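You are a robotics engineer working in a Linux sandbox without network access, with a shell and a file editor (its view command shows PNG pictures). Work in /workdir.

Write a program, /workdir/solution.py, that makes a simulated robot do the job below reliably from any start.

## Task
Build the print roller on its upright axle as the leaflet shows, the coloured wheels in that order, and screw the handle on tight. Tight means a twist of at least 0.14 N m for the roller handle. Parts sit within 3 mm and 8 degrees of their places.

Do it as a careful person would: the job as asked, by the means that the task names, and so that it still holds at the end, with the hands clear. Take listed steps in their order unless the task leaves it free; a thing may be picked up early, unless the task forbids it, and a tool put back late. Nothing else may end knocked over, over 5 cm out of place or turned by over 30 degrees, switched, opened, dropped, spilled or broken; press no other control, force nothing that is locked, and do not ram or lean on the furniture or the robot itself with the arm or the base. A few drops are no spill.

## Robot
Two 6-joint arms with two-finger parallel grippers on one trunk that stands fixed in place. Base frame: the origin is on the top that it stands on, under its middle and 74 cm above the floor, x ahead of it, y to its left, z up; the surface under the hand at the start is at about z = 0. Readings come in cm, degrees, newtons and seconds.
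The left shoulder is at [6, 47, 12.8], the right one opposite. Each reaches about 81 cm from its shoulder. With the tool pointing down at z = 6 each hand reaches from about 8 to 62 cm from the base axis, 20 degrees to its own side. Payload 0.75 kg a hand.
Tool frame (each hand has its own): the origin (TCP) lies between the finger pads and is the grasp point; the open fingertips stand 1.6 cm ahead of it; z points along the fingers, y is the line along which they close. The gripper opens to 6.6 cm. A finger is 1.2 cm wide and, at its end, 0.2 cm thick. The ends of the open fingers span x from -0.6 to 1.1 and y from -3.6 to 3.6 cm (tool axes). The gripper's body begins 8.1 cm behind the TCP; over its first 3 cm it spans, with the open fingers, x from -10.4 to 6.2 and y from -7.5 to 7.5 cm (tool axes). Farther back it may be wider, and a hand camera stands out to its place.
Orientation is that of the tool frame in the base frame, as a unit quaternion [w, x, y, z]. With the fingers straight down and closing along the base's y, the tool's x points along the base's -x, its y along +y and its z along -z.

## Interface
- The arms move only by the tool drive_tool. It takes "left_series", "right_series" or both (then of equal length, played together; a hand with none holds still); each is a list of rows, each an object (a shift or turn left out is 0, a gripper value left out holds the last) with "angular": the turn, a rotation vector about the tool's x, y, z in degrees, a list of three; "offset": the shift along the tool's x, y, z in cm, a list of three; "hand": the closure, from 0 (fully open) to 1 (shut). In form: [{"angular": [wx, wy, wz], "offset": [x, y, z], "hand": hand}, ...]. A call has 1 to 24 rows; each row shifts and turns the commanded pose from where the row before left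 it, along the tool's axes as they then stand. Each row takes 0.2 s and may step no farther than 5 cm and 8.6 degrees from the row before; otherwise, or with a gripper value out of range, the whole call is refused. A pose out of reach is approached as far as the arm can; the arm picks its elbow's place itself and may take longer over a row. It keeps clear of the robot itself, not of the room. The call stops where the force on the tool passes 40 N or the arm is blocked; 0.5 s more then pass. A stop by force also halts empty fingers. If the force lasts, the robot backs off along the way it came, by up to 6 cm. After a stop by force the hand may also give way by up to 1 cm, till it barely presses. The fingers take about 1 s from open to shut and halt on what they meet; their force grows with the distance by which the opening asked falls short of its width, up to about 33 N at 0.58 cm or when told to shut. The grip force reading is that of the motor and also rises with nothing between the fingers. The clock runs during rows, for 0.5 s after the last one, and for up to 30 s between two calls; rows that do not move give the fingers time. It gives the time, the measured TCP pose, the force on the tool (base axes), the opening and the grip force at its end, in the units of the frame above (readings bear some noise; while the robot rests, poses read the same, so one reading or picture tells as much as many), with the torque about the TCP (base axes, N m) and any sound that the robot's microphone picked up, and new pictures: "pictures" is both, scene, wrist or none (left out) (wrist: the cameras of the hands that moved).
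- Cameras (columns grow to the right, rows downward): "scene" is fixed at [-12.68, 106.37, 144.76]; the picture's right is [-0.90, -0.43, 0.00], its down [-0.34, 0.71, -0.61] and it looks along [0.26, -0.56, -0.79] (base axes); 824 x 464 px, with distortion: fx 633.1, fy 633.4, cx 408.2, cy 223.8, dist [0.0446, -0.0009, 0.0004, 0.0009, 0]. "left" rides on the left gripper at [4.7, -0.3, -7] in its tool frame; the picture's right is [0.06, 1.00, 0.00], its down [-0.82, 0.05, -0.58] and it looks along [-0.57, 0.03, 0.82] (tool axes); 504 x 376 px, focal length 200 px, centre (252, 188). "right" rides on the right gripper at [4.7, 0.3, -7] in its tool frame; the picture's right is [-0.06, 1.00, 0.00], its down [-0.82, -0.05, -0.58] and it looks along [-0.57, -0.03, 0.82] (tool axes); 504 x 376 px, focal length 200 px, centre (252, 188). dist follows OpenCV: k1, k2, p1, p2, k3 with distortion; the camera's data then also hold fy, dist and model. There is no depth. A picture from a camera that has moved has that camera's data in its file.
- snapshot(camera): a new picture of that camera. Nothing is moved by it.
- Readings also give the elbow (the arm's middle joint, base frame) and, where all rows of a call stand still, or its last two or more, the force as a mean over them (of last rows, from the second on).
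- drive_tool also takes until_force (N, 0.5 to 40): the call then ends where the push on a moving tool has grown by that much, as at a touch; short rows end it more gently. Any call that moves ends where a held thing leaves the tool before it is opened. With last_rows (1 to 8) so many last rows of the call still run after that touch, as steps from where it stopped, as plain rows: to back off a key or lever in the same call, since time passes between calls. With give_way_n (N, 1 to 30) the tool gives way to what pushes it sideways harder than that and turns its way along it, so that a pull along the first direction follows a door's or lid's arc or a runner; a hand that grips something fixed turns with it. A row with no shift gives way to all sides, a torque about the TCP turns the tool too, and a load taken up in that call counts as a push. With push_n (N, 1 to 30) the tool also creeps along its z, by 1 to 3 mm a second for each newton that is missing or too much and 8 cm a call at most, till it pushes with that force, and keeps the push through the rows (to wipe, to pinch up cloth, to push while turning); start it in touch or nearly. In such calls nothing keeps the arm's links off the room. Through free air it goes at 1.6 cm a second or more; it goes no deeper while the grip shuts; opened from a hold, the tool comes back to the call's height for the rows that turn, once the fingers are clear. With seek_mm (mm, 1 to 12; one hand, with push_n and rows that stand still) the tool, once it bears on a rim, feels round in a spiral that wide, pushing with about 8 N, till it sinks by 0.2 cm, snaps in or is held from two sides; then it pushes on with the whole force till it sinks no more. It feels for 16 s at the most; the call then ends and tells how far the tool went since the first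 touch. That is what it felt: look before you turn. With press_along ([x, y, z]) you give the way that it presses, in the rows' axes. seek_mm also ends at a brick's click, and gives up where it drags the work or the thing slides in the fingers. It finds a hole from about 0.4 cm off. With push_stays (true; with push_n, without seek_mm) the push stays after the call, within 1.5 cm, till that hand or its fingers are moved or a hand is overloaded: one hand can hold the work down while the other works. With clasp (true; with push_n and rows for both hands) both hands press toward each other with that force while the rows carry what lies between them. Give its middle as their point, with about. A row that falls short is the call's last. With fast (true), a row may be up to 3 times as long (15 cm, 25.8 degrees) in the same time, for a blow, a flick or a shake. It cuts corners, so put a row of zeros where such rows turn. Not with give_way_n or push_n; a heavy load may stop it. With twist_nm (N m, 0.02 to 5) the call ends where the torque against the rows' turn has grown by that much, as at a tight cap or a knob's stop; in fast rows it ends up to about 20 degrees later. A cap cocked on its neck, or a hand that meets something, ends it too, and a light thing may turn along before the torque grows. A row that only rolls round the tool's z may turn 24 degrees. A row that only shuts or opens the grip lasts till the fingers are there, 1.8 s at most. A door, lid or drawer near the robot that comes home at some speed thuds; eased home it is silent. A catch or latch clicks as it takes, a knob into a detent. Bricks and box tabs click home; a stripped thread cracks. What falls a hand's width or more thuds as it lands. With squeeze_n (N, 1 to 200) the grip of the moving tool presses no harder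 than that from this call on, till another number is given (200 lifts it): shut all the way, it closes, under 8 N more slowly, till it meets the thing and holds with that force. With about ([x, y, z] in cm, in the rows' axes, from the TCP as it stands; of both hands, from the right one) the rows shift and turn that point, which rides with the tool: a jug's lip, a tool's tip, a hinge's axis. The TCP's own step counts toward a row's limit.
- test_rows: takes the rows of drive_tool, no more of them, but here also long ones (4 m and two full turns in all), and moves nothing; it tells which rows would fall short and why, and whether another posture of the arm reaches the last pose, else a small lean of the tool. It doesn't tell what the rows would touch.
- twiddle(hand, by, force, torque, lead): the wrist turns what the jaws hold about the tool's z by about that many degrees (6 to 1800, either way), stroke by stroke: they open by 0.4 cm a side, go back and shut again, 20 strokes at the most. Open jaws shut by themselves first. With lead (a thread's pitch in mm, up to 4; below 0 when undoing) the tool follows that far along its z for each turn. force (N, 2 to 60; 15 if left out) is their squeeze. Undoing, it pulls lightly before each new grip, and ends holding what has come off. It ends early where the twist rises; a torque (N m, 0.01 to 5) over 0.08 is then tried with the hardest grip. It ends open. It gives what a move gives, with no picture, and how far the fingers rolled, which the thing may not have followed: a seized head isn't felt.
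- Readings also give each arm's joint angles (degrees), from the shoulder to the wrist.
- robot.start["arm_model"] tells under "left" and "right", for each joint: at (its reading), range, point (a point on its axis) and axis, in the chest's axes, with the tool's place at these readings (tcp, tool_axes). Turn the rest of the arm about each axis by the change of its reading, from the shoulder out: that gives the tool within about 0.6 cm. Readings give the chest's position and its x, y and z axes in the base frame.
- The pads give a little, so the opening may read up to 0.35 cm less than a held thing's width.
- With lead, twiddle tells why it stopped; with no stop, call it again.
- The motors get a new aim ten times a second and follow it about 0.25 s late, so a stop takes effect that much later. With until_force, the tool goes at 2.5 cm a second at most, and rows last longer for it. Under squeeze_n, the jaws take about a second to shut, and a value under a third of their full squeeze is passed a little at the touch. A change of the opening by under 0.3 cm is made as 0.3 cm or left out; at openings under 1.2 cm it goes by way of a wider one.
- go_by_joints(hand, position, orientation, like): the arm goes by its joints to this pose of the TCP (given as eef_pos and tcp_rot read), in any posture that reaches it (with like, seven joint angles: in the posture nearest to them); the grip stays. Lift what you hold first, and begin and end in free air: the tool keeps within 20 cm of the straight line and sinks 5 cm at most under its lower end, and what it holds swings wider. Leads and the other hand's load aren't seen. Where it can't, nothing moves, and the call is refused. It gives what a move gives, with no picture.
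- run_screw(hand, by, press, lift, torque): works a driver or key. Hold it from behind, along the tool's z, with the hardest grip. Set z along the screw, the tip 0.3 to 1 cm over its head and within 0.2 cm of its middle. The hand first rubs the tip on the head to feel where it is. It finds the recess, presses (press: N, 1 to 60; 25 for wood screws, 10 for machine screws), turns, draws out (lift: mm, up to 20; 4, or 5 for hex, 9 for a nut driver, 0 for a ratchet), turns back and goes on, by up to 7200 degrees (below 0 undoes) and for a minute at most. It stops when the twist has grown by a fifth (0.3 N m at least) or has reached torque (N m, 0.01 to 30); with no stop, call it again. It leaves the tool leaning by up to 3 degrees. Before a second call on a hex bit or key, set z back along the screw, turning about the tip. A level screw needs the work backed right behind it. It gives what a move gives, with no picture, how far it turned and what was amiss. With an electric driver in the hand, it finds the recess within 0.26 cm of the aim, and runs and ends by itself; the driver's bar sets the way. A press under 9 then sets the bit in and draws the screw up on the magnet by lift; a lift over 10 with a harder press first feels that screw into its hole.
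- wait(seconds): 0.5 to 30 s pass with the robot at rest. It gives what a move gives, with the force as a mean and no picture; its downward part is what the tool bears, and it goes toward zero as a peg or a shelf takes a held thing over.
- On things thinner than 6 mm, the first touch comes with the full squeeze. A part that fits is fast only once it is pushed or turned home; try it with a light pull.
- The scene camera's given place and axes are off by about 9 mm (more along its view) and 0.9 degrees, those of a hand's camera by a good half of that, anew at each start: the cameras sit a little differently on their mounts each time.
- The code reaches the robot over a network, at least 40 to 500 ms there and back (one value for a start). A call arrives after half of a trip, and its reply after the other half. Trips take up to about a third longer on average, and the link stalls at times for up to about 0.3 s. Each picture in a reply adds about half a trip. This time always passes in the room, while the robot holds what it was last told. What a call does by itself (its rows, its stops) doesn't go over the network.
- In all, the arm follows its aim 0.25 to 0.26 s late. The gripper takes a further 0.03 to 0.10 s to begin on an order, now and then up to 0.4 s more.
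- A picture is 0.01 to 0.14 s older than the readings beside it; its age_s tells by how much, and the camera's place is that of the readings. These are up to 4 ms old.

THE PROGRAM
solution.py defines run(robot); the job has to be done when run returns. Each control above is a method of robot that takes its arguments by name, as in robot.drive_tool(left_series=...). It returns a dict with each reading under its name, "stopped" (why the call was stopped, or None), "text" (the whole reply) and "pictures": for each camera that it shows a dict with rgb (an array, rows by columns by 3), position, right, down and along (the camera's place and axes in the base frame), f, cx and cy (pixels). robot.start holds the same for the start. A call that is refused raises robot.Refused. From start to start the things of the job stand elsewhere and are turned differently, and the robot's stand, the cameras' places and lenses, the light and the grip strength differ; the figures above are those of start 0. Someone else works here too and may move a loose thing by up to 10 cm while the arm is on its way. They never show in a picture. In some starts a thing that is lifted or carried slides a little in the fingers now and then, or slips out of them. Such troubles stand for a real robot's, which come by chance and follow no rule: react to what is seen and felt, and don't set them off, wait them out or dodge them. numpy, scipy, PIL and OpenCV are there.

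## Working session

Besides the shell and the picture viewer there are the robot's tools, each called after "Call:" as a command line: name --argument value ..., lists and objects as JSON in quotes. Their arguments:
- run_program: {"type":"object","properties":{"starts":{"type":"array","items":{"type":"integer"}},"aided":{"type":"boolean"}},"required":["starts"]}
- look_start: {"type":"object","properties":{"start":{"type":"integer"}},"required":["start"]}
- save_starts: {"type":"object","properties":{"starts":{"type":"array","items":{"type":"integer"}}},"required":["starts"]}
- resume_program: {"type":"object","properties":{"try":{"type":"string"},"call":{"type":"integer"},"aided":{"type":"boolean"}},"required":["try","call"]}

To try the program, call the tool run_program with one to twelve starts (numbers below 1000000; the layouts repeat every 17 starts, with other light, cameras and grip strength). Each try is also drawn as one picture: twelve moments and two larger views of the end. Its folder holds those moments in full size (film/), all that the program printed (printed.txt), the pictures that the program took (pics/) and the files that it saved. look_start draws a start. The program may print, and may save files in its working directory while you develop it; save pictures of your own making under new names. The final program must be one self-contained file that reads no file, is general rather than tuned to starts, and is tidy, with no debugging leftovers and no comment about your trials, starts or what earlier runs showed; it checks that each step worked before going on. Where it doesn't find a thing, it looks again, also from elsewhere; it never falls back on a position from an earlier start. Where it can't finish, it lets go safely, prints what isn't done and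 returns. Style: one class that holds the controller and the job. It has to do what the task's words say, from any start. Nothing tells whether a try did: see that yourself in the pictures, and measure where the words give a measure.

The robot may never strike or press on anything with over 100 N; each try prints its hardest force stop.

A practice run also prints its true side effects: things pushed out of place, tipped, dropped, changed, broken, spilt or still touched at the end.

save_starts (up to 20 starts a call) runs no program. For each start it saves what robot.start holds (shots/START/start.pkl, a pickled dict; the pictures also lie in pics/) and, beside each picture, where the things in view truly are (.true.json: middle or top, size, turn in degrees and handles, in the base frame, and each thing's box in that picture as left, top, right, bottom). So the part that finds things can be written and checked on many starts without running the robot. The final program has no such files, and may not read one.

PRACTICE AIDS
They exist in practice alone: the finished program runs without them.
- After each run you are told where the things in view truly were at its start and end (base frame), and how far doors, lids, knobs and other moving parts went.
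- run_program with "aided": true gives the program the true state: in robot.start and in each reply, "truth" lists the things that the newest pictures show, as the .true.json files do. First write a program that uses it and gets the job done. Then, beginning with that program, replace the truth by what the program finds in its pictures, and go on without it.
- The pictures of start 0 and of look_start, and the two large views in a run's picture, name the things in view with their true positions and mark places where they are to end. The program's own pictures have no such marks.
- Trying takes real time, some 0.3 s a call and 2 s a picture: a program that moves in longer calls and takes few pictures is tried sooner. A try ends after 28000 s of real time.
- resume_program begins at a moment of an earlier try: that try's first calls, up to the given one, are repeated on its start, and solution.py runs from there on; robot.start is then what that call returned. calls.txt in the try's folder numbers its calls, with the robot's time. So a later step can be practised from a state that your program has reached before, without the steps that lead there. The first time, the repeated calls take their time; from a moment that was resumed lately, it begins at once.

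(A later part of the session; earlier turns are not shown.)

View /tmp/a.png

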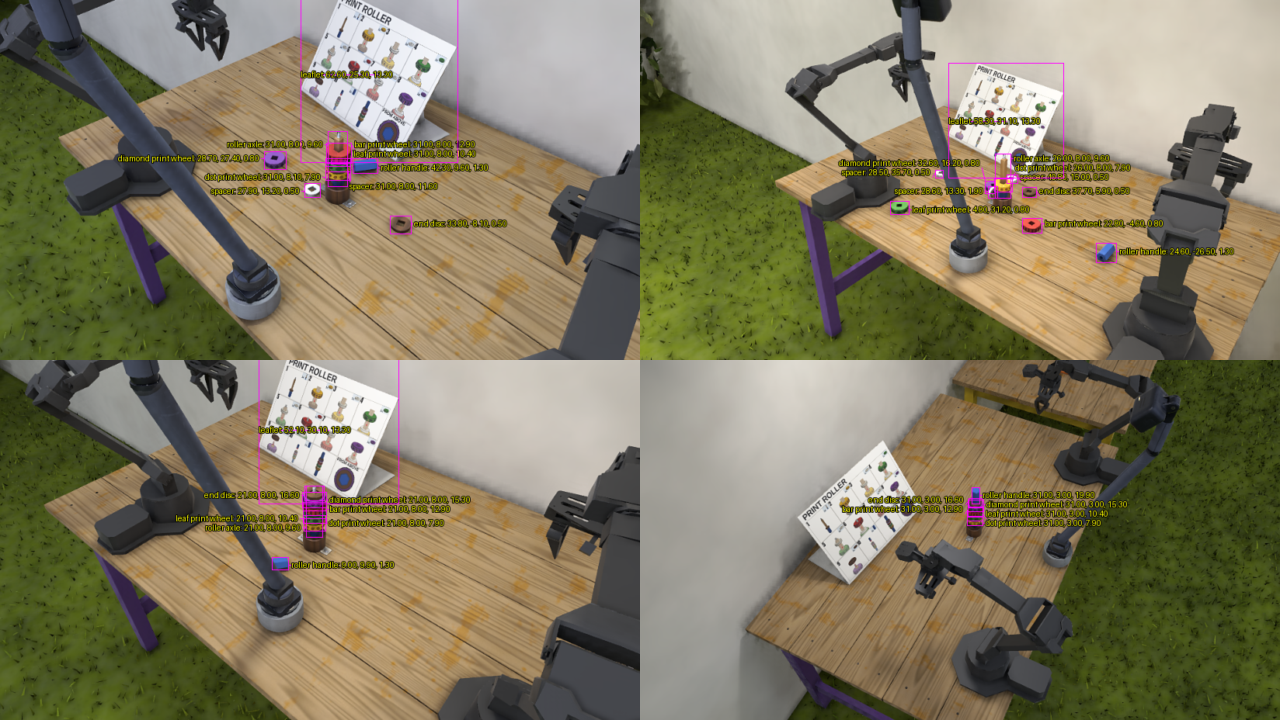

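```bash
cd /workdir; ls; ls dev src; wc -l src/*; cat dev/build.sh
```

```text
__pycache__
dev
pics
runs
shots
solution.py
src
start0
dev:
build.sh
cal.py
cal2.py
cal_003_start0.pkl
cal_003_start8.pkl
col.py
cover.py
cover2.py
dims.py
dims2.py
drops.py
e1.py
e2.py
e3.py
ed.py
err_003_start0.pkl
err_003_start8.pkl
fdir.py
fing.py
fr.py
kin.py
lib0.py
mk.sh
mont.py
off.py
out.sh
probe.py
reach.py
rep.sh
replay.py
replayall.sh
resume.py
tc_002_start0.pkl
tc_003_start0.pkl
tc_003_start8.pkl
tc_004_start0.pkl
v1.py

src:
a_head.py
b_robot.py
c_vision.py
d_job.py
z_dev.py
  215 src/a_head.py
  297 src/b_robot.py
  349 src/c_vision.py
  638 src/d_job.py
   43 src/z_dev.py
 1542 total
#!/bin/bash
# build.sh [extra]: dev build; build.sh final: clean build
cd /workdir
if [ "$1" = final ]; then cat src/[a-y]_*.py | grep -v '#dbg$' > solution.py; else cat src/[a-z]_*.py "$@" > solution.py; fi
python3 -m py_compile solution.py && wc -l solution.py
```

```bash
cd /workdir; cat src/a_head.py src/b_robot.py
```

```text
"""Builds the print roller on its upright axle and screws the handle on.

Lengths are in cm and angles in degrees; a pose is a 4 x 4 matrix. The arms and the hand cameras are not quite
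where they read, so the program calibrates them on what it sees and works in that calibrated frame.
"""
from collections import Counter
from itertools import islice, permutations, product
from types import SimpleNamespace as Record

import cv2
import numpy as np
from scipy.optimize import least_squares
from scipy.spatial.transform import Rotation

# The robot.
HANDS = ("left", "right")
SIDE = {"left": 1, "right": -1}
SHOULDER = {hand: np.array([6.0, 47.0 * SIDE[hand], 12.8]) for hand in HANDS}
UPPER_ARM, FOREARM, WRIST_TO_TOOL = (6.0, 0.0, 30.0), 30.0, 19.97
JOINT_LOW = np.array([-75.5, -100, 23, -120, 14, -168])  # of the left arm; the right one is its mirror image
JOINT_HIGH = np.array([64.5, 67, 165, 120, 116, 168])
JOINT_PACE = np.array([3.0, 3.0, 4.0, 6.0, 6.0, 6.0])  # in one row
# How far each joint's aim must lie from it, going down and going up: with the tool 40 cm out, and more per 20 cm.
JOINT_LAG = np.array([[(-0.17, -2.0, -0.8, -0.15, -0.2, -0.25), (0.17, -0.15, 0.1, 0.15, 0.2, 0.25)],
                      [(0, -0.9, -0.1, 0, 0, 0), (0, -0.3, -0.1, 0, 0, 0)]])
LAG_DOUBT = np.array([[(0.15, 0.5, 0.3, 0.15, 0.15, 0.15)] * 2, [(0, 0.25, 0.15, 0, 0, 0)] * 2])
ERROR_SIZES = np.array([0.6, 0.4, 0.4, 1.8, 2.0, 2.5,  # joint offsets
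                        0.5, 0.5, 0.5, 0.7, 0.7, 0.7,  # turn and shift of the camera on its mount
                        0.6, 0.25, 0.2])  # shift of the shoulder
STRAIGHT_AHEAD = np.array([0.0, 10, 122, 0, 48, 0])  # joints at which the errors together hardly shift the fingers
OPENING = 6.6
TIP_Z, TIP_FAR, TIP_NEAR = 1.6, -0.25, 0.78  # a fingertip's edge in the tool frame, seen from the camera
FAR_EDGE, NEAR_EDGE = (-0.32, 0.08, -1.0), (0.17, 0.54, -1.0)  # the edges that run back from its corners
FINGER_X = (TIP_FAR + TIP_NEAR) / 2
BODY_Z = -8.1
CAMERA_AXIS = np.array([-0.57, 0.0, 0.82])
FINGER_BALLS = np.array([(0.25, 0.2, 1.2, 0.55), (0.25, 0.6, 0.0, 0.9), (0.25, 1.2, -1.8, 1.4), (0.2, 2.0, -4.8, 2.1)])
BODY_BALLS = np.array([(0, y, -10, 2.0) for y in (-6, -3, 3, 6)]  # centre and radius, in the tool frame
                      + [(x, y, -10, 2.0) for x in (-8.6, -5.5, -2.5) for y in (-1.2, 1.2)]
                      + [(4.6, y, -8.2, 2.0) for y in (-1, 1)] + [(2, 0, -12, 4), (0, 0, -16, 4), (0, 0, -20, 4.5)])
ROBOT_POSTS = [(0, 0, 5.8, 5.5), (0, 0, 4.6, 11), (0, 0, 3.2, 150),  # x, y, radius and top
               (6, 47, 11.2, 8.3), (6, -47, 11.2, 8.3)]
PARKED = (26, 44, 26, 0, -10)  # x, y, z, yaw and pitch of the left hand; the right one is its mirror image
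LOOKOUTS = ((24, 40, 26, 10, -5), (38, 28, 26, 100, -8), (30, 20, 26, 0, -24), (24, 27, 26, -45, -25),
            (37, 31, 25, -90, -12), (35, 15, 26, -140, -5), (31, 36, 27, -178, -3))
LOOKOUT_OFFSETS = ((0, 0, 0, 0, 0), (-1, -4, 0, 22, 0), (3, 4, 0, -22, 0))

# The kit. A part's frame lies at its centre, with z along its axis; the handle's bore opens toward -z.
WHEELS = ("yellow wheel", "green wheel", "red wheel", "purple wheel")
SIZES = {**{wheel: (2.54, 1.6) for wheel in WHEELS},  # radius and height
         "spacer": (1.9, 0.9), "end disc": (2.2, 0.9), "handle": (1.5, 5.5)}
STOCK = {**{kind: 1 for kind in SIZES}, "spacer": 3}
HOLE, DISC_BEVEL, HANDLE_FLATS, HANDLE_BEVEL = 1.5, 0.06, 2.57, 0.18
HANDLE_OVERLAP = 4.5  # how far the fingers reach down the handle to turn it
APPROACH = 6.0  # how far the hand comes straight down to a part, and lifts it
RELAY_COST = 1.6  # of setting a part down and taking it anew, against the strain of a pose
SHAFT, SHAFT_TOP, CHAMFER_TOP = 1.4, 16.7, 17.1
STUD_RADIUS, STUD_TOP = 0.4, 18.4
THREAD_START, THREAD_END = 17.7, 17.2  # levels of the handle's underside
SNUG, TIGHT = 0.11, 0.34  # N m as read at the wrist, its friction included
FLANGE_RADIUS, FLANGE_TOP = 2.2, 7.1
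SOCKET_RADIUS, SOCKET_TOP = 2.85, 4.1
LEAFLET_WIDTH, LEAFLET_HEIGHT, LEAFLET_LEAN = 42.0, 30.4, 30.0
WHEEL_PANELS = ((-5.1, 23.5), (15.2, 23.5), (-5.1, 14.6), (15.2, 14.6))  # the new part in steps 2, 4, 6 and 8
TOP_VIEW_PANEL = (15.2, 4.8)

# Colours against the wood of the table: ranges of log red/green, log blue/green and log green.
COLOURS = {
    "yellow wheel": ((-0.28, 0.08), (-3.0, -0.18), (-0.3, 3.0)),
    "green wheel": ((-3.0, -0.4), (-0.6, 0.0), (-1.0, 3.0)),
    "red wheel": ((0.4, 3.0), (-0.05, 0.45), (-1.5, 3.0)),
    "purple wheel": ((0.0, 0.45), (0.55, 3.0), (-1.5, 3.0)),
    "spacer": ((-0.32, -0.09), (0.18, 0.48), (-0.3, 3.0)),
    "end disc": ((-0.05, 0.22), (0.055, 0.36), (-1.4, 0.1)),
    "handle": ((-3.0, -0.14), (0.49, 3.0), (-1.7, 3.0)),
}
PRINTED_COLOURS = ((0.03, -0.35), (-0.47, -0.07), (0.45, 0.28), (0.14, 0.76))  # of the wheels on the leaflet


class Trouble(Exception):
    """A step did not work, and may be tried again."""


class Stuck(Exception):
    """The job cannot go on."""


def shift(x=0.0, y=0.0, z=0.0):
    """The pose that shifts by so much; arrays give a stack of poses."""
    offset = np.stack(np.broadcast_arrays(x, y, z), axis=-1)
    pose = np.broadcast_to(np.eye(4), offset.shape[:-1] + (4, 4)).copy()
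    pose[..., :3, 3] = offset
    return pose


def turn(axis, angle):
    """The pose that turns about the axis "x", "y" or "z"; an array gives a stack of poses."""
    angle = np.radians(angle)
    i, j = {"x": (1, 2), "y": (2, 0), "z": (0, 1)}[axis]
    pose = np.broadcast_to(np.eye(4), angle.shape + (4, 4)).copy()
    pose[..., i, i] = pose[..., j, j] = np.cos(angle)
    pose[..., j, i] = np.sin(angle)
    pose[..., i, j] = -np.sin(angle)
    return pose


def downward(position, yaw, pitch=0.0):
    """A tool pose with the fingers down; a negative pitch swings them away from the camera's side."""
    return shift(*position) @ turn("z", yaw) @ turn("y", 180.0 + pitch)


def step_pose(step):
    """The pose of a rotation vector and a shift, given as six numbers."""
    pose = shift(*step[..., 3:].T)
    pose[..., :3, :3] = Rotation.from_rotvec(step[..., :3], degrees=True).as_matrix()
    return pose


def step_between(start, end):
    """The rotation vector and the shift from one pose to another, in the axes of the first."""
    pose = np.linalg.inv(start) @ end
    return np.concatenate([Rotation.from_matrix(pose[..., :3, :3]).as_rotvec(degrees=True), pose[..., :3, 3]], -1)


def place(pose, points):
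    """Points of a pose's frame in the frame around it."""
    origin = pose[..., None, :3, 3] if pose.ndim > 2 else pose[:3, 3]
    return np.asarray(points, float) @ np.swapaxes(pose[..., :3, :3], -1, -2) + origin


def heading(vector):
    return np.degrees(np.arctan2(vector[1], vector[0]))


def apart(pose, other):
    """The distance between two poses along the table."""
    return np.linalg.norm((pose - other)[:2, 3])


def alike(pose, other):
    """Whether two poses differ by no more than two measurements of the same one may."""
    step = step_between(pose, other)
    return np.linalg.norm(step[:3]) < 4.5 and np.linalg.norm(step[3:]) < 0.22


def upright(pose):
    return abs(pose[2, 2]) > 0.7


def top_of(kind, pose):
    return pose[2, 3] + (SIZES[kind][1] / 2 if upright(pose) else SIZES[kind][0])


def wrap(angle, period=360.0):
    return (angle + period / 2) % period - period / 2


def arm_frames(hand, joints):
    """The poses of the forearm and of the tool at these joint angles."""
    waist, shoulder, elbow, roll, wrist, twist = np.moveaxis(joints, -1, 0)
    forearm = shift(*SHOULDER[hand]) @ turn("z", waist) @ turn("y", shoulder) @ shift(*UPPER_ARM) @ turn("y", elbow)
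    tool = forearm @ shift(z=FOREARM) @ turn("z", roll) @ turn("y", wrist) @ turn("z", twist) @ shift(z=WRIST_TO_TOOL)
    return forearm, tool


def arm_joints(hand, tool):
    """The joint angles that give this tool pose; out of reach, the arm comes out stretched."""
    x, y, z = np.moveaxis(tool[..., :3, 3] - WRIST_TO_TOOL * tool[..., :3, 2] - SHOULDER[hand], -1, 0)
    upper, crook = np.linalg.norm(UPPER_ARM), np.arctan2(UPPER_ARM[0], UPPER_ARM[2])
    bend = np.arccos(np.clip((x * x + y * y + z * z - upper ** 2 - FOREARM ** 2) / (2 * upper * FOREARM), -1, 1))
    lean = np.arctan2(np.hypot(x, y), z) - np.arctan2(FOREARM * np.sin(bend), upper + FOREARM * np.cos(bend))
    waist, shoulder, elbow = np.degrees([np.arctan2(y, x), lean - crook, bend + crook])
    rest = turn("y", -shoulder - elbow) @ turn("z", -waist) @ tool
    wrist = np.degrees([np.arctan2(rest[..., 1, 2], rest[..., 0, 2]), np.arccos(np.clip(rest[..., 2, 2], -1, 1)),
                        np.arctan2(rest[..., 2, 1], -rest[..., 2, 0])])
    return np.stack([waist, shoulder, elbow, *wrist], axis=-1)


def line(start, end, count=6):
    """Samples of a straight edge, as rows of point and tangent."""
    start, end = np.array(start, float), np.array(end, float)
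    points = np.linspace(start, end, count + 2)[1:-1]
    return np.c_[points, np.tile((end - start) / np.linalg.norm(end - start), (count, 1))]


def arc(radius, z, count, middle=0.0, span=360.0):
    """Samples of an arc round the z axis, as rows of point and tangent."""
    angle = np.radians(middle + span * (np.arange(count) - (count - 1) / 2) / count)
    cos, sin, zero = np.cos(angle), np.sin(angle), np.zeros(count)
    return np.c_[radius * cos, radius * sin, zero + z, -sin, cos, zero]


def polygon(flats, z, sides):
    """The corners of a regular polygon that has flats across the y axis."""
    return arc(flats / 2 / np.cos(np.pi / sides), z, sides, middle=90.0)[:, :3]


def solid_edges(rings, eye, count, creases=True):
    """Samples of the edges that an eye sees of the convex solid that these polygons span, the lowest first.

    Without creases, the edges inside its outline are left out unless they run along z.
    """
    rings = np.array(rings)
    levels, sides = rings.shape[:2]
    faces = [[(0, i) for i in reversed(range(sides))], [(levels - 1, i) for i in range(sides)]]
    faces += [[(k, i), (k, (i + 1) % sides), (k + 1, (i + 1) % sides), (k + 1, i)]
              for k in range(levels - 1) for i in range(sides)]
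    edges = Counter()
    for face in faces:
        a, b, c = (rings[corner] for corner in face[:3])
        if np.cross(b - a, c - b) @ (eye - a) > 0:
            edges.update(tuple(sorted(edge)) for edge in zip(face, face[1:] + face[:1]))
    return np.vstack([line(rings[a], rings[b], count) for (a, b), shared in sorted(edges.items())
                      if np.linalg.norm(rings[a] - rings[b]) > 0.5
                      and (creases or shared == 1 or np.allclose(rings[a][:2], rings[b][:2]))])


class RollerBuilder:
    """The controller of both arms, and the job."""

    def __init__(self, robot):
        self.robot = robot
        self.random = np.random.default_rng(1)
        self.arms = {hand: Record(errors=np.zeros(15), lag=JOINT_LAG.copy(), course=np.ones(6, int), load=None,
                                  doubt=np.diag(np.r_[np.zeros(6), LAG_DOUBT.ravel() ** 2]), parked=False, tried=[],
                                  wood=np.array([0.2, -0.33, 4.9], np.float32)) for hand in HANDS}
        self.read(robot.start)
        for hand, arm in self.arms.items():
            picture = robot.start["pictures"][hand]
            camera = np.r_[np.array([picture[key] for key in ("right", "down", "along", "position")]).T, [[0, 0, 0, 1]]]
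            arm.mount = step_pose(step_between(arm_frames(hand, arm.joints)[1], camera))
            self.guess_aim(hand)
        self.sightings, self.parts, self.stack, self.last_seen = [], [], [], {}
        self.axle = self.leaflet = None
        self.centred = False  # whether the top of the stack has been measured since it was last touched
        self.unchecked = False  # whether a part has left the fingers at the axle and has not been looked for there

    # ---- The arms ----

    def read(self, reply):
        for hand, arm in self.arms.items():
            pose = shift(*reply[f"{hand}_eef_pos"])
            pose[:3, :3] = Rotation.from_quat(np.roll(reply[f"{hand}_tcp_rot"], -1)).as_matrix()
            arm.joints = arm_joints(hand, pose)
            arm.opening = reply[f"{hand}_gripper_width"]
        return reply

    def tool(self, hand, joints=None):
        """The calibrated pose of the tool, now or at these joint readings."""
        arm = self.arms[hand]
        joints = arm.joints if joints is None else joints
        return shift(*arm.errors[12:]) @ arm_frames(hand, joints + arm.errors[:6])[1]

    def joints_for(self, hand, tool):
        """The joint readings at which the tool has this calibrated pose."""
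        errors = self.arms[hand].errors
        return arm_joints(hand, shift(*-errors[12:]) @ tool) - errors[:6]

    def mount(self, hand):
        """The calibrated pose of the camera in the tool frame."""
        arm = self.arms[hand]
        return shift(*arm.errors[9:12]) @ arm.mount @ step_pose(np.r_[arm.errors[6:9], 0, 0, 0])

    def rows(self, hand, aims):
        """The rows that take the hand's aim through these poses, with long steps split."""
        poses = [self.arms[hand].aim]
        for aim in aims:
            step = step_between(poses[-1], aim)
            pieces = int(max(np.linalg.norm(step[:3]) / 8.4, np.linalg.norm(step[3:]) / 4.9)) + 1
            poses += list(poses[-1] @ step_pose(np.linspace(0, 1, pieces + 1)[1:, None] * step))
        steps = step_between(np.array(poses[:-1]), np.array(poses[1:]))
        return [{"angular": step[:3].tolist(), "offset": step[3:].tolist()} for step in steps]

    def drive(self, hand, rows, look=False, **options):
        """Plays rows in as many calls as they need; gives the last reply."""
        for first in range(0, len(rows), 24):
            if look and first + 24 >= len(rows):
                options["pictures"] = "wrist"
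            reply = self.read(self.robot.drive_tool(**{f"{hand}_series": rows[first:first + 24]}, **options))
            if reply["stopped"] or "out of reach" in reply["text"]:
                say("STOP", reply["text"])  #dbg
                self.guess_aim(hand)
                raise Trouble(f"the {hand} arm was stopped")
        return reply

    def lag_terms(self, hand, joints):
        """The matrix that turns the arm's table of lags into the lag of each joint on its present course."""
        reach = np.linalg.norm(arm_frames(hand, joints)[1][:2, 3] - SHOULDER[hand][:2])
        course = self.arms[hand].course
        return np.kron([1, reach / 20 - 2], np.c_[np.diag(1 - course), np.diag(course)])

    def aim_for(self, hand, joints):
        return arm_frames(hand, joints + self.lag_terms(hand, joints) @ self.arms[hand].lag.ravel())[1]

    def guess_aim(self, hand):
        """Guesses the robot's own aim where it is not known: at the start, after a stop and after its own skills."""
        arm = self.arms[hand]
        arm.aim = arm.anchor = self.aim_for(hand, arm.joints)
        arm.doubt[:6] = arm.doubt[:, :6] = 0
        arm.doubt[:6, :6] = np.diag([1.0, 1.0, 1.0, 0.3, 0.3, 0.6])

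    def learn_lag(self, hand, wanted):
        """A Kalman step on the lags and on the guessed aim, from how far a free move ended off its goal."""
        arm = self.arms[hand]
        nudged = arm.anchor @ step_pose(0.01 * np.eye(6)) @ np.linalg.inv(arm.anchor) @ arm.aim
        effect = np.c_[100 * (arm_joints(hand, nudged) - arm_joints(hand, arm.aim)).T, -self.lag_terms(hand, wanted)]
        gain = arm.doubt @ effect.T @ np.linalg.inv(effect @ arm.doubt @ effect.T + 0.05 * np.eye(6))
        change = gain @ (arm.joints - wanted)
        arm.doubt = arm.doubt - gain @ effect @ arm.doubt + np.diag(np.r_[np.zeros(6), LAG_DOUBT.ravel() ** 2 / 200])
        arm.aim = arm.anchor @ step_pose(change[:6]) @ np.linalg.inv(arm.anchor) @ arm.aim
        arm.lag += change[6:].reshape(arm.lag.shape)

    def follow(self, hand, path, opening=None, look=False, free=True):
        """Follows a path of joint readings, aiming ahead of each joint by its lag; may give a view at the end."""
        arm = self.arms[hand]
        aims = []
        for change, joints in zip(np.diff([arm.joints, *path], axis=0), path):
            arm.course = np.where(abs(change) > 0.01, change > 0, arm.course)
            aims.append(self.aim_for(hand, joints))
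        rows = self.rows(hand, aims) + [{}]
        if opening is not None:
            rows[0]["hand"] = 1 - opening / OPENING
        arm.aim = aims[-1]
        reply = self.drive(hand, rows, look)
        say("   follow", hand, len(rows), "t", reply["time_s"], "miss", arm.joints - path[-1], "xyz", self.tool(hand)[:3, 3] - self.tool(hand, path[-1])[:3, 3], "F", reply[hand + "_force"], "w", arm.opening, "course", arm.course)  #dbg
        if free:
            self.learn_lag(hand, path[-1])
        return self.take_view(hand, reply["pictures"][hand]) if look else None

    @staticmethod
    def eased(length):
        """Shares of a way for rows of a mean length of one, slow at both ends."""
        count = int(length) + 1
        return (1 - np.cos(np.pi * np.arange(1, count + 1) / count)) / 2

    def glide(self, hand, goal, pace=1.2, **options):
        """Moves the tool straight to a pose, by about so many cm a row."""
        start = self.tool(hand)
        step = step_between(start, goal)
        shares = self.eased(max(np.linalg.norm(step[:3]) / 4, np.linalg.norm(step[3:])) / pace)
        path = self.joints_for(hand, start @ step_pose(shares[:, None] * step))
        leap = np.abs(np.diff([self.arms[hand].joints, *path], axis=0)).max()
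        if self.joint_margin(hand, path[-1]) < -5 or leap > 30:
            raise Trouble(f"the {hand} arm cannot go straight there")
        return self.follow(hand, path, **options)

    def miss(self, hand, goal, point=(0, 0, 0)):
        """How far a point of the tool frame is from where it would be with the tool at the goal."""
        return place(self.tool(hand), point) - place(goal, point)

    def settle(self, hand, goal, tolerance=0.1, point=(0, 0, 1), tries=6):
        """Nudges the tool in free air until friction leaves it close enough to the goal."""
        arm, joints, extra = self.arms[hand], self.joints_for(hand, goal), np.zeros(6)
        for _ in range(tries):
            short = joints - arm.joints
            if np.linalg.norm(self.miss(hand, goal, point) * (1, 1, 0.5)) < tolerance and np.abs(short).max() < 1.0:
                break
            onward = (short > 0) == arm.course
            short = np.where(abs(short) > np.where(onward, 0.06, 0.14), short, 0)
            extra = np.where(onward | (short == 0), np.clip(extra + 0.8 * short, -1.5, 1.5), 0)
            arm.course = np.where(short == 0, arm.course, short > 0)
            aim = self.aim_for(hand, joints + extra)
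            rows, arm.aim = self.rows(hand, [aim]), aim
            self.drive(hand, rows + [{}])
            say("      nudge", arm.joints - joints, self.miss(hand, goal, point), arm.course)  #dbg

    def grip(self, hand, opening, **options):
        """Moves the fingers alone."""
        return self.drive(hand, [{"hand": 1 - opening / OPENING}, {}], **options)

    def roll(self, hand, angle, **options):
        """Turns the tool about its own axis; gives the reply."""
        count = int(abs(angle) / 12) + 1
        rows = [{"angular": [0, 0, angle / count]}] * count + [{}] * 3
        reply = self.read(self.robot.drive_tool(**{f"{hand}_series": rows}, **options))
        self.arms[hand].aim = self.arms[hand].aim @ turn("z", angle)
        if reply["stopped"]:
            self.guess_aim(hand)
            if "torque" not in reply["stopped"]:
                raise Trouble(f"the {hand} arm was stopped")
        return reply

    def look(self, hand):
        self.drive(hand, [{}])
        return self.take_view(hand, self.robot.snapshot(camera=hand)["pictures"][hand])

    # ---- Keeping clear ----

    @staticmethod
    def joint_margin(hand, joints):
        joints = joints * (SIDE[hand], 1, 1, 1, 1, 1)
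        return np.minimum(joints - JOINT_LOW, JOINT_HIGH - joints).min(axis=-1)

    def posts(self, *ignored):
        """The things on the table as upright posts; until the axle is found, one low post covers the whole table."""
        if self.axle is None:
            return np.array(ROBOT_POSTS + [(0, 0, 200, STUD_TOP + 1)])
        posts = list(ROBOT_POSTS)
        if not any(thing is self.axle for thing in ignored):
            tiers = [(5.5, 0.6), (SOCKET_RADIUS, min(self.stack_top(), THREAD_END)), (1.0, STUD_TOP)]
            tiers += [(1.6, THREAD_START + SIZES["handle"][1])] * ("handle" in self.stack)
            posts += [(*self.axle.pose[:2, 3], *tier) for tier in tiers]
        for part in self.parts:
            if not any(thing is part for thing in ignored):
                middles = place(part.pose, [(0, 0, -1.4), (0, 0, 1.4)] if part.kind == "handle" else [(0, 0, 0)])
                posts += [(x, y, SIZES[part.kind][0] + 0.2, top_of(part.kind, part.pose)) for x, y, _ in middles]
        return np.array(posts)

    def room_at(self, points, posts):
        """The distance from points to the nearest post or to the leaflet."""
        aside = np.linalg.norm(points[..., None, :2] - posts[:, :2], axis=-1) - posts[:, 2]
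        above = points[..., None, 2] - posts[:, 3]
        room = np.where((aside > 0) & (above > 0), np.hypot(aside, above), np.maximum(aside, above)).min(axis=-1)
        return np.minimum(room, self.off_leaflet(points) - 0.5)

    def off_leaflet(self, points):
        """How far points lie outside the leaflet and the space behind it."""
        if self.leaflet is None:
            return np.full(points.shape[:-1], np.inf)
        x, y, z = np.moveaxis(place(np.linalg.inv(self.leaflet.pose), points), -1, 0)
        sin, cos = np.sin(np.radians(LEAFLET_LEAN)), np.cos(np.radians(LEAFLET_LEAN))
        return np.max([abs(x) - LEAFLET_WIDTH / 2, z * sin - y * cos, z - LEAFLET_HEIGHT * cos], axis=0)

    def clearance(self, hand, joints, opening, posts, load=None):
        """The least gap between the arm, with what it holds, and the things around it, at each set of joints."""
        fingers = FINGER_BALLS + (0, opening / 2, 0, 0)
        balls = np.r_[BODY_BALLS, fingers, fingers * (1, -1, 1, 1)]
        if load:
            radius, height = SIZES[load.kind]
            if load.kind == "handle":
                middles, size = [(0, 0, z) for z in (-1.5, 0, 1.5)], radius
            else:
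                middles, size = arc(radius - height / 2, 0, 10)[:, :3], height / 2
            balls = np.r_[balls, np.c_[place(load.grip, middles), np.full(len(middles), size)]]
        forearm = place(arm_frames(hand, joints)[0], [(0, 0, z) for z in (0, 8, 16, 24)])
        points = np.concatenate([forearm, place(self.tool(hand, joints), balls[:, :3])], axis=-2)
        radii = np.r_[np.full(4, 4.5), balls[:, 3]]
        over_table = (points[..., 2] - radii)[..., :4 + len(BODY_BALLS)].min(axis=-1)
        return np.minimum((self.room_at(points, posts) - radii).min(axis=-1), over_table)

    def strain(self, hand, tools, opening, posts):
        """A cost for each tool pose that grows near joint limits and obstacles, and is endless at them."""
        joints = self.joints_for(hand, tools)
        margin, gap = self.joint_margin(hand, joints), self.clearance(hand, joints, opening, posts)
        cost = np.maximum(0, 1 - margin / 14) ** 2 + np.maximum(0, 1.2 - gap / 2) ** 2 + (joints[..., 3] / 90) ** 2
        return np.where((margin > 0) & (gap > 0.15), cost, np.inf)

    def route(self, hand, goal, opening, then=()):
        """A clear path of joints to a tool pose, from which the poses after it are in reach; or None."""
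        arm, posts = self.arms[hand], np.r_[self.posts(), [(0, 0, 200, 2.0)]]
        ends = np.array([arm.joints, self.joints_for(hand, goal)])
        gaps, tools = self.clearance(hand, ends, opening, posts, arm.load), self.tool(hand, ends)

        def clear(path):
            """Whether it keeps 2 cm off everything, or less only near an end that is itself closer."""
            away = np.linalg.norm(self.tool(hand, path)[:, None, :3, 3] - tools[:, :3, 3], axis=2)
            wanted = np.minimum(2.0, (np.minimum(gaps - 0.2, 0.75 * gaps) + 0.1 * away).min(axis=1))
            return (self.clearance(hand, path, opening, posts, arm.load) > wanted).all()

        for scatter in (0, 2, 4):
            firsts, lasts = ([[]] + [[via] for via in self.vias(hand, tool, scatter) if clear(np.linspace(end, via, 9))]
                             for end, tool in zip(ends, tools))
            paths = [self.through([ends[0], *first, *last, ends[1]]) for first, last in product(firsts, lasts)]
            for path in islice(filter(clear, sorted(paths, key=len)), 2):
                samples = path[::-len(path) // 16][::-1]
                if self.in_reach(hand, [*samples, *(self.joints_for(hand, pose) for pose in then)]):
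                    say("scatter", scatter) if scatter else 0  #dbg
                    return path
        return None

    def vias(self, hand, tool, scatter):
        """Joints that a path may pass on its way to or from a tool pose: above it, and scattered by so many rows."""
        inward = np.r_[SHOULDER[hand][:2] - tool[:2, 3], 0] / np.linalg.norm(SHOULDER[hand][:2] - tool[:2, 3])
        moves = [pull * inward + (0, 0, max(0, height - tool[2, 3]))
                 for height, pull in ((14, 0), (24, 0), (24, 7), (28, 0), (28, 14), (24, -7))]
        vias = self.joints_for(hand, shift(*np.transpose(moves)) @ tool).repeat(7 if scatter else 1, axis=0)
        vias += scatter * JOINT_PACE * self.random.normal(size=vias.shape)
        return vias[self.joint_margin(hand, vias) > 0]

    def through(self, corners):
        """A path of joints through these, with one set for each row."""
        marks = np.r_[0, np.cumsum(np.linalg.norm(np.diff(corners, axis=0) / JOINT_PACE, axis=1) + 1e-6)]
        along = self.eased(marks[-1] + 1) * marks[-1]
        return np.transpose([np.interp(along, marks, joint) for joint in np.transpose(corners)])

    def in_reach(self, hand, path):
        """Whether the robot would take the arm through these joints without meeting itself."""
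        poses = np.array([self.arms[hand].aim, *arm_frames(hand, np.array(path))[1]])
        rows = [{"angular": step[:3].tolist(), "offset": step[3:].tolist()}
                for step in step_between(poses[:-1], poses[1:])]
        text = self.robot.test_rows(**{f"{hand}_series": rows})["text"]
        if "fall short" in text: say("TEST", text)  #dbg
        return "fall short" not in text

    def travel(self, hand, path, opening=None):
        """Follows a route and gives a view from its end."""
        self.arms[hand].parked = False
        return self.follow(hand, path, opening, look=True)

    @staticmethod
    def station(hand, x, y, z, yaw, pitch):
        """A pose that is given for the left hand, or its mirror image for the right one."""
        return downward((x, y * SIDE[hand], z), yaw * SIDE[hand], pitch)

    def park(self, hand):
        arm = self.arms[hand]
        if not arm.parked:
            path = self.route(hand, self.station(hand, *PARKED), arm.opening)
            if path is None:
                raise Trouble(f"the {hand} arm finds no way back")
            self.follow(hand, path)
            arm.parked = True
```

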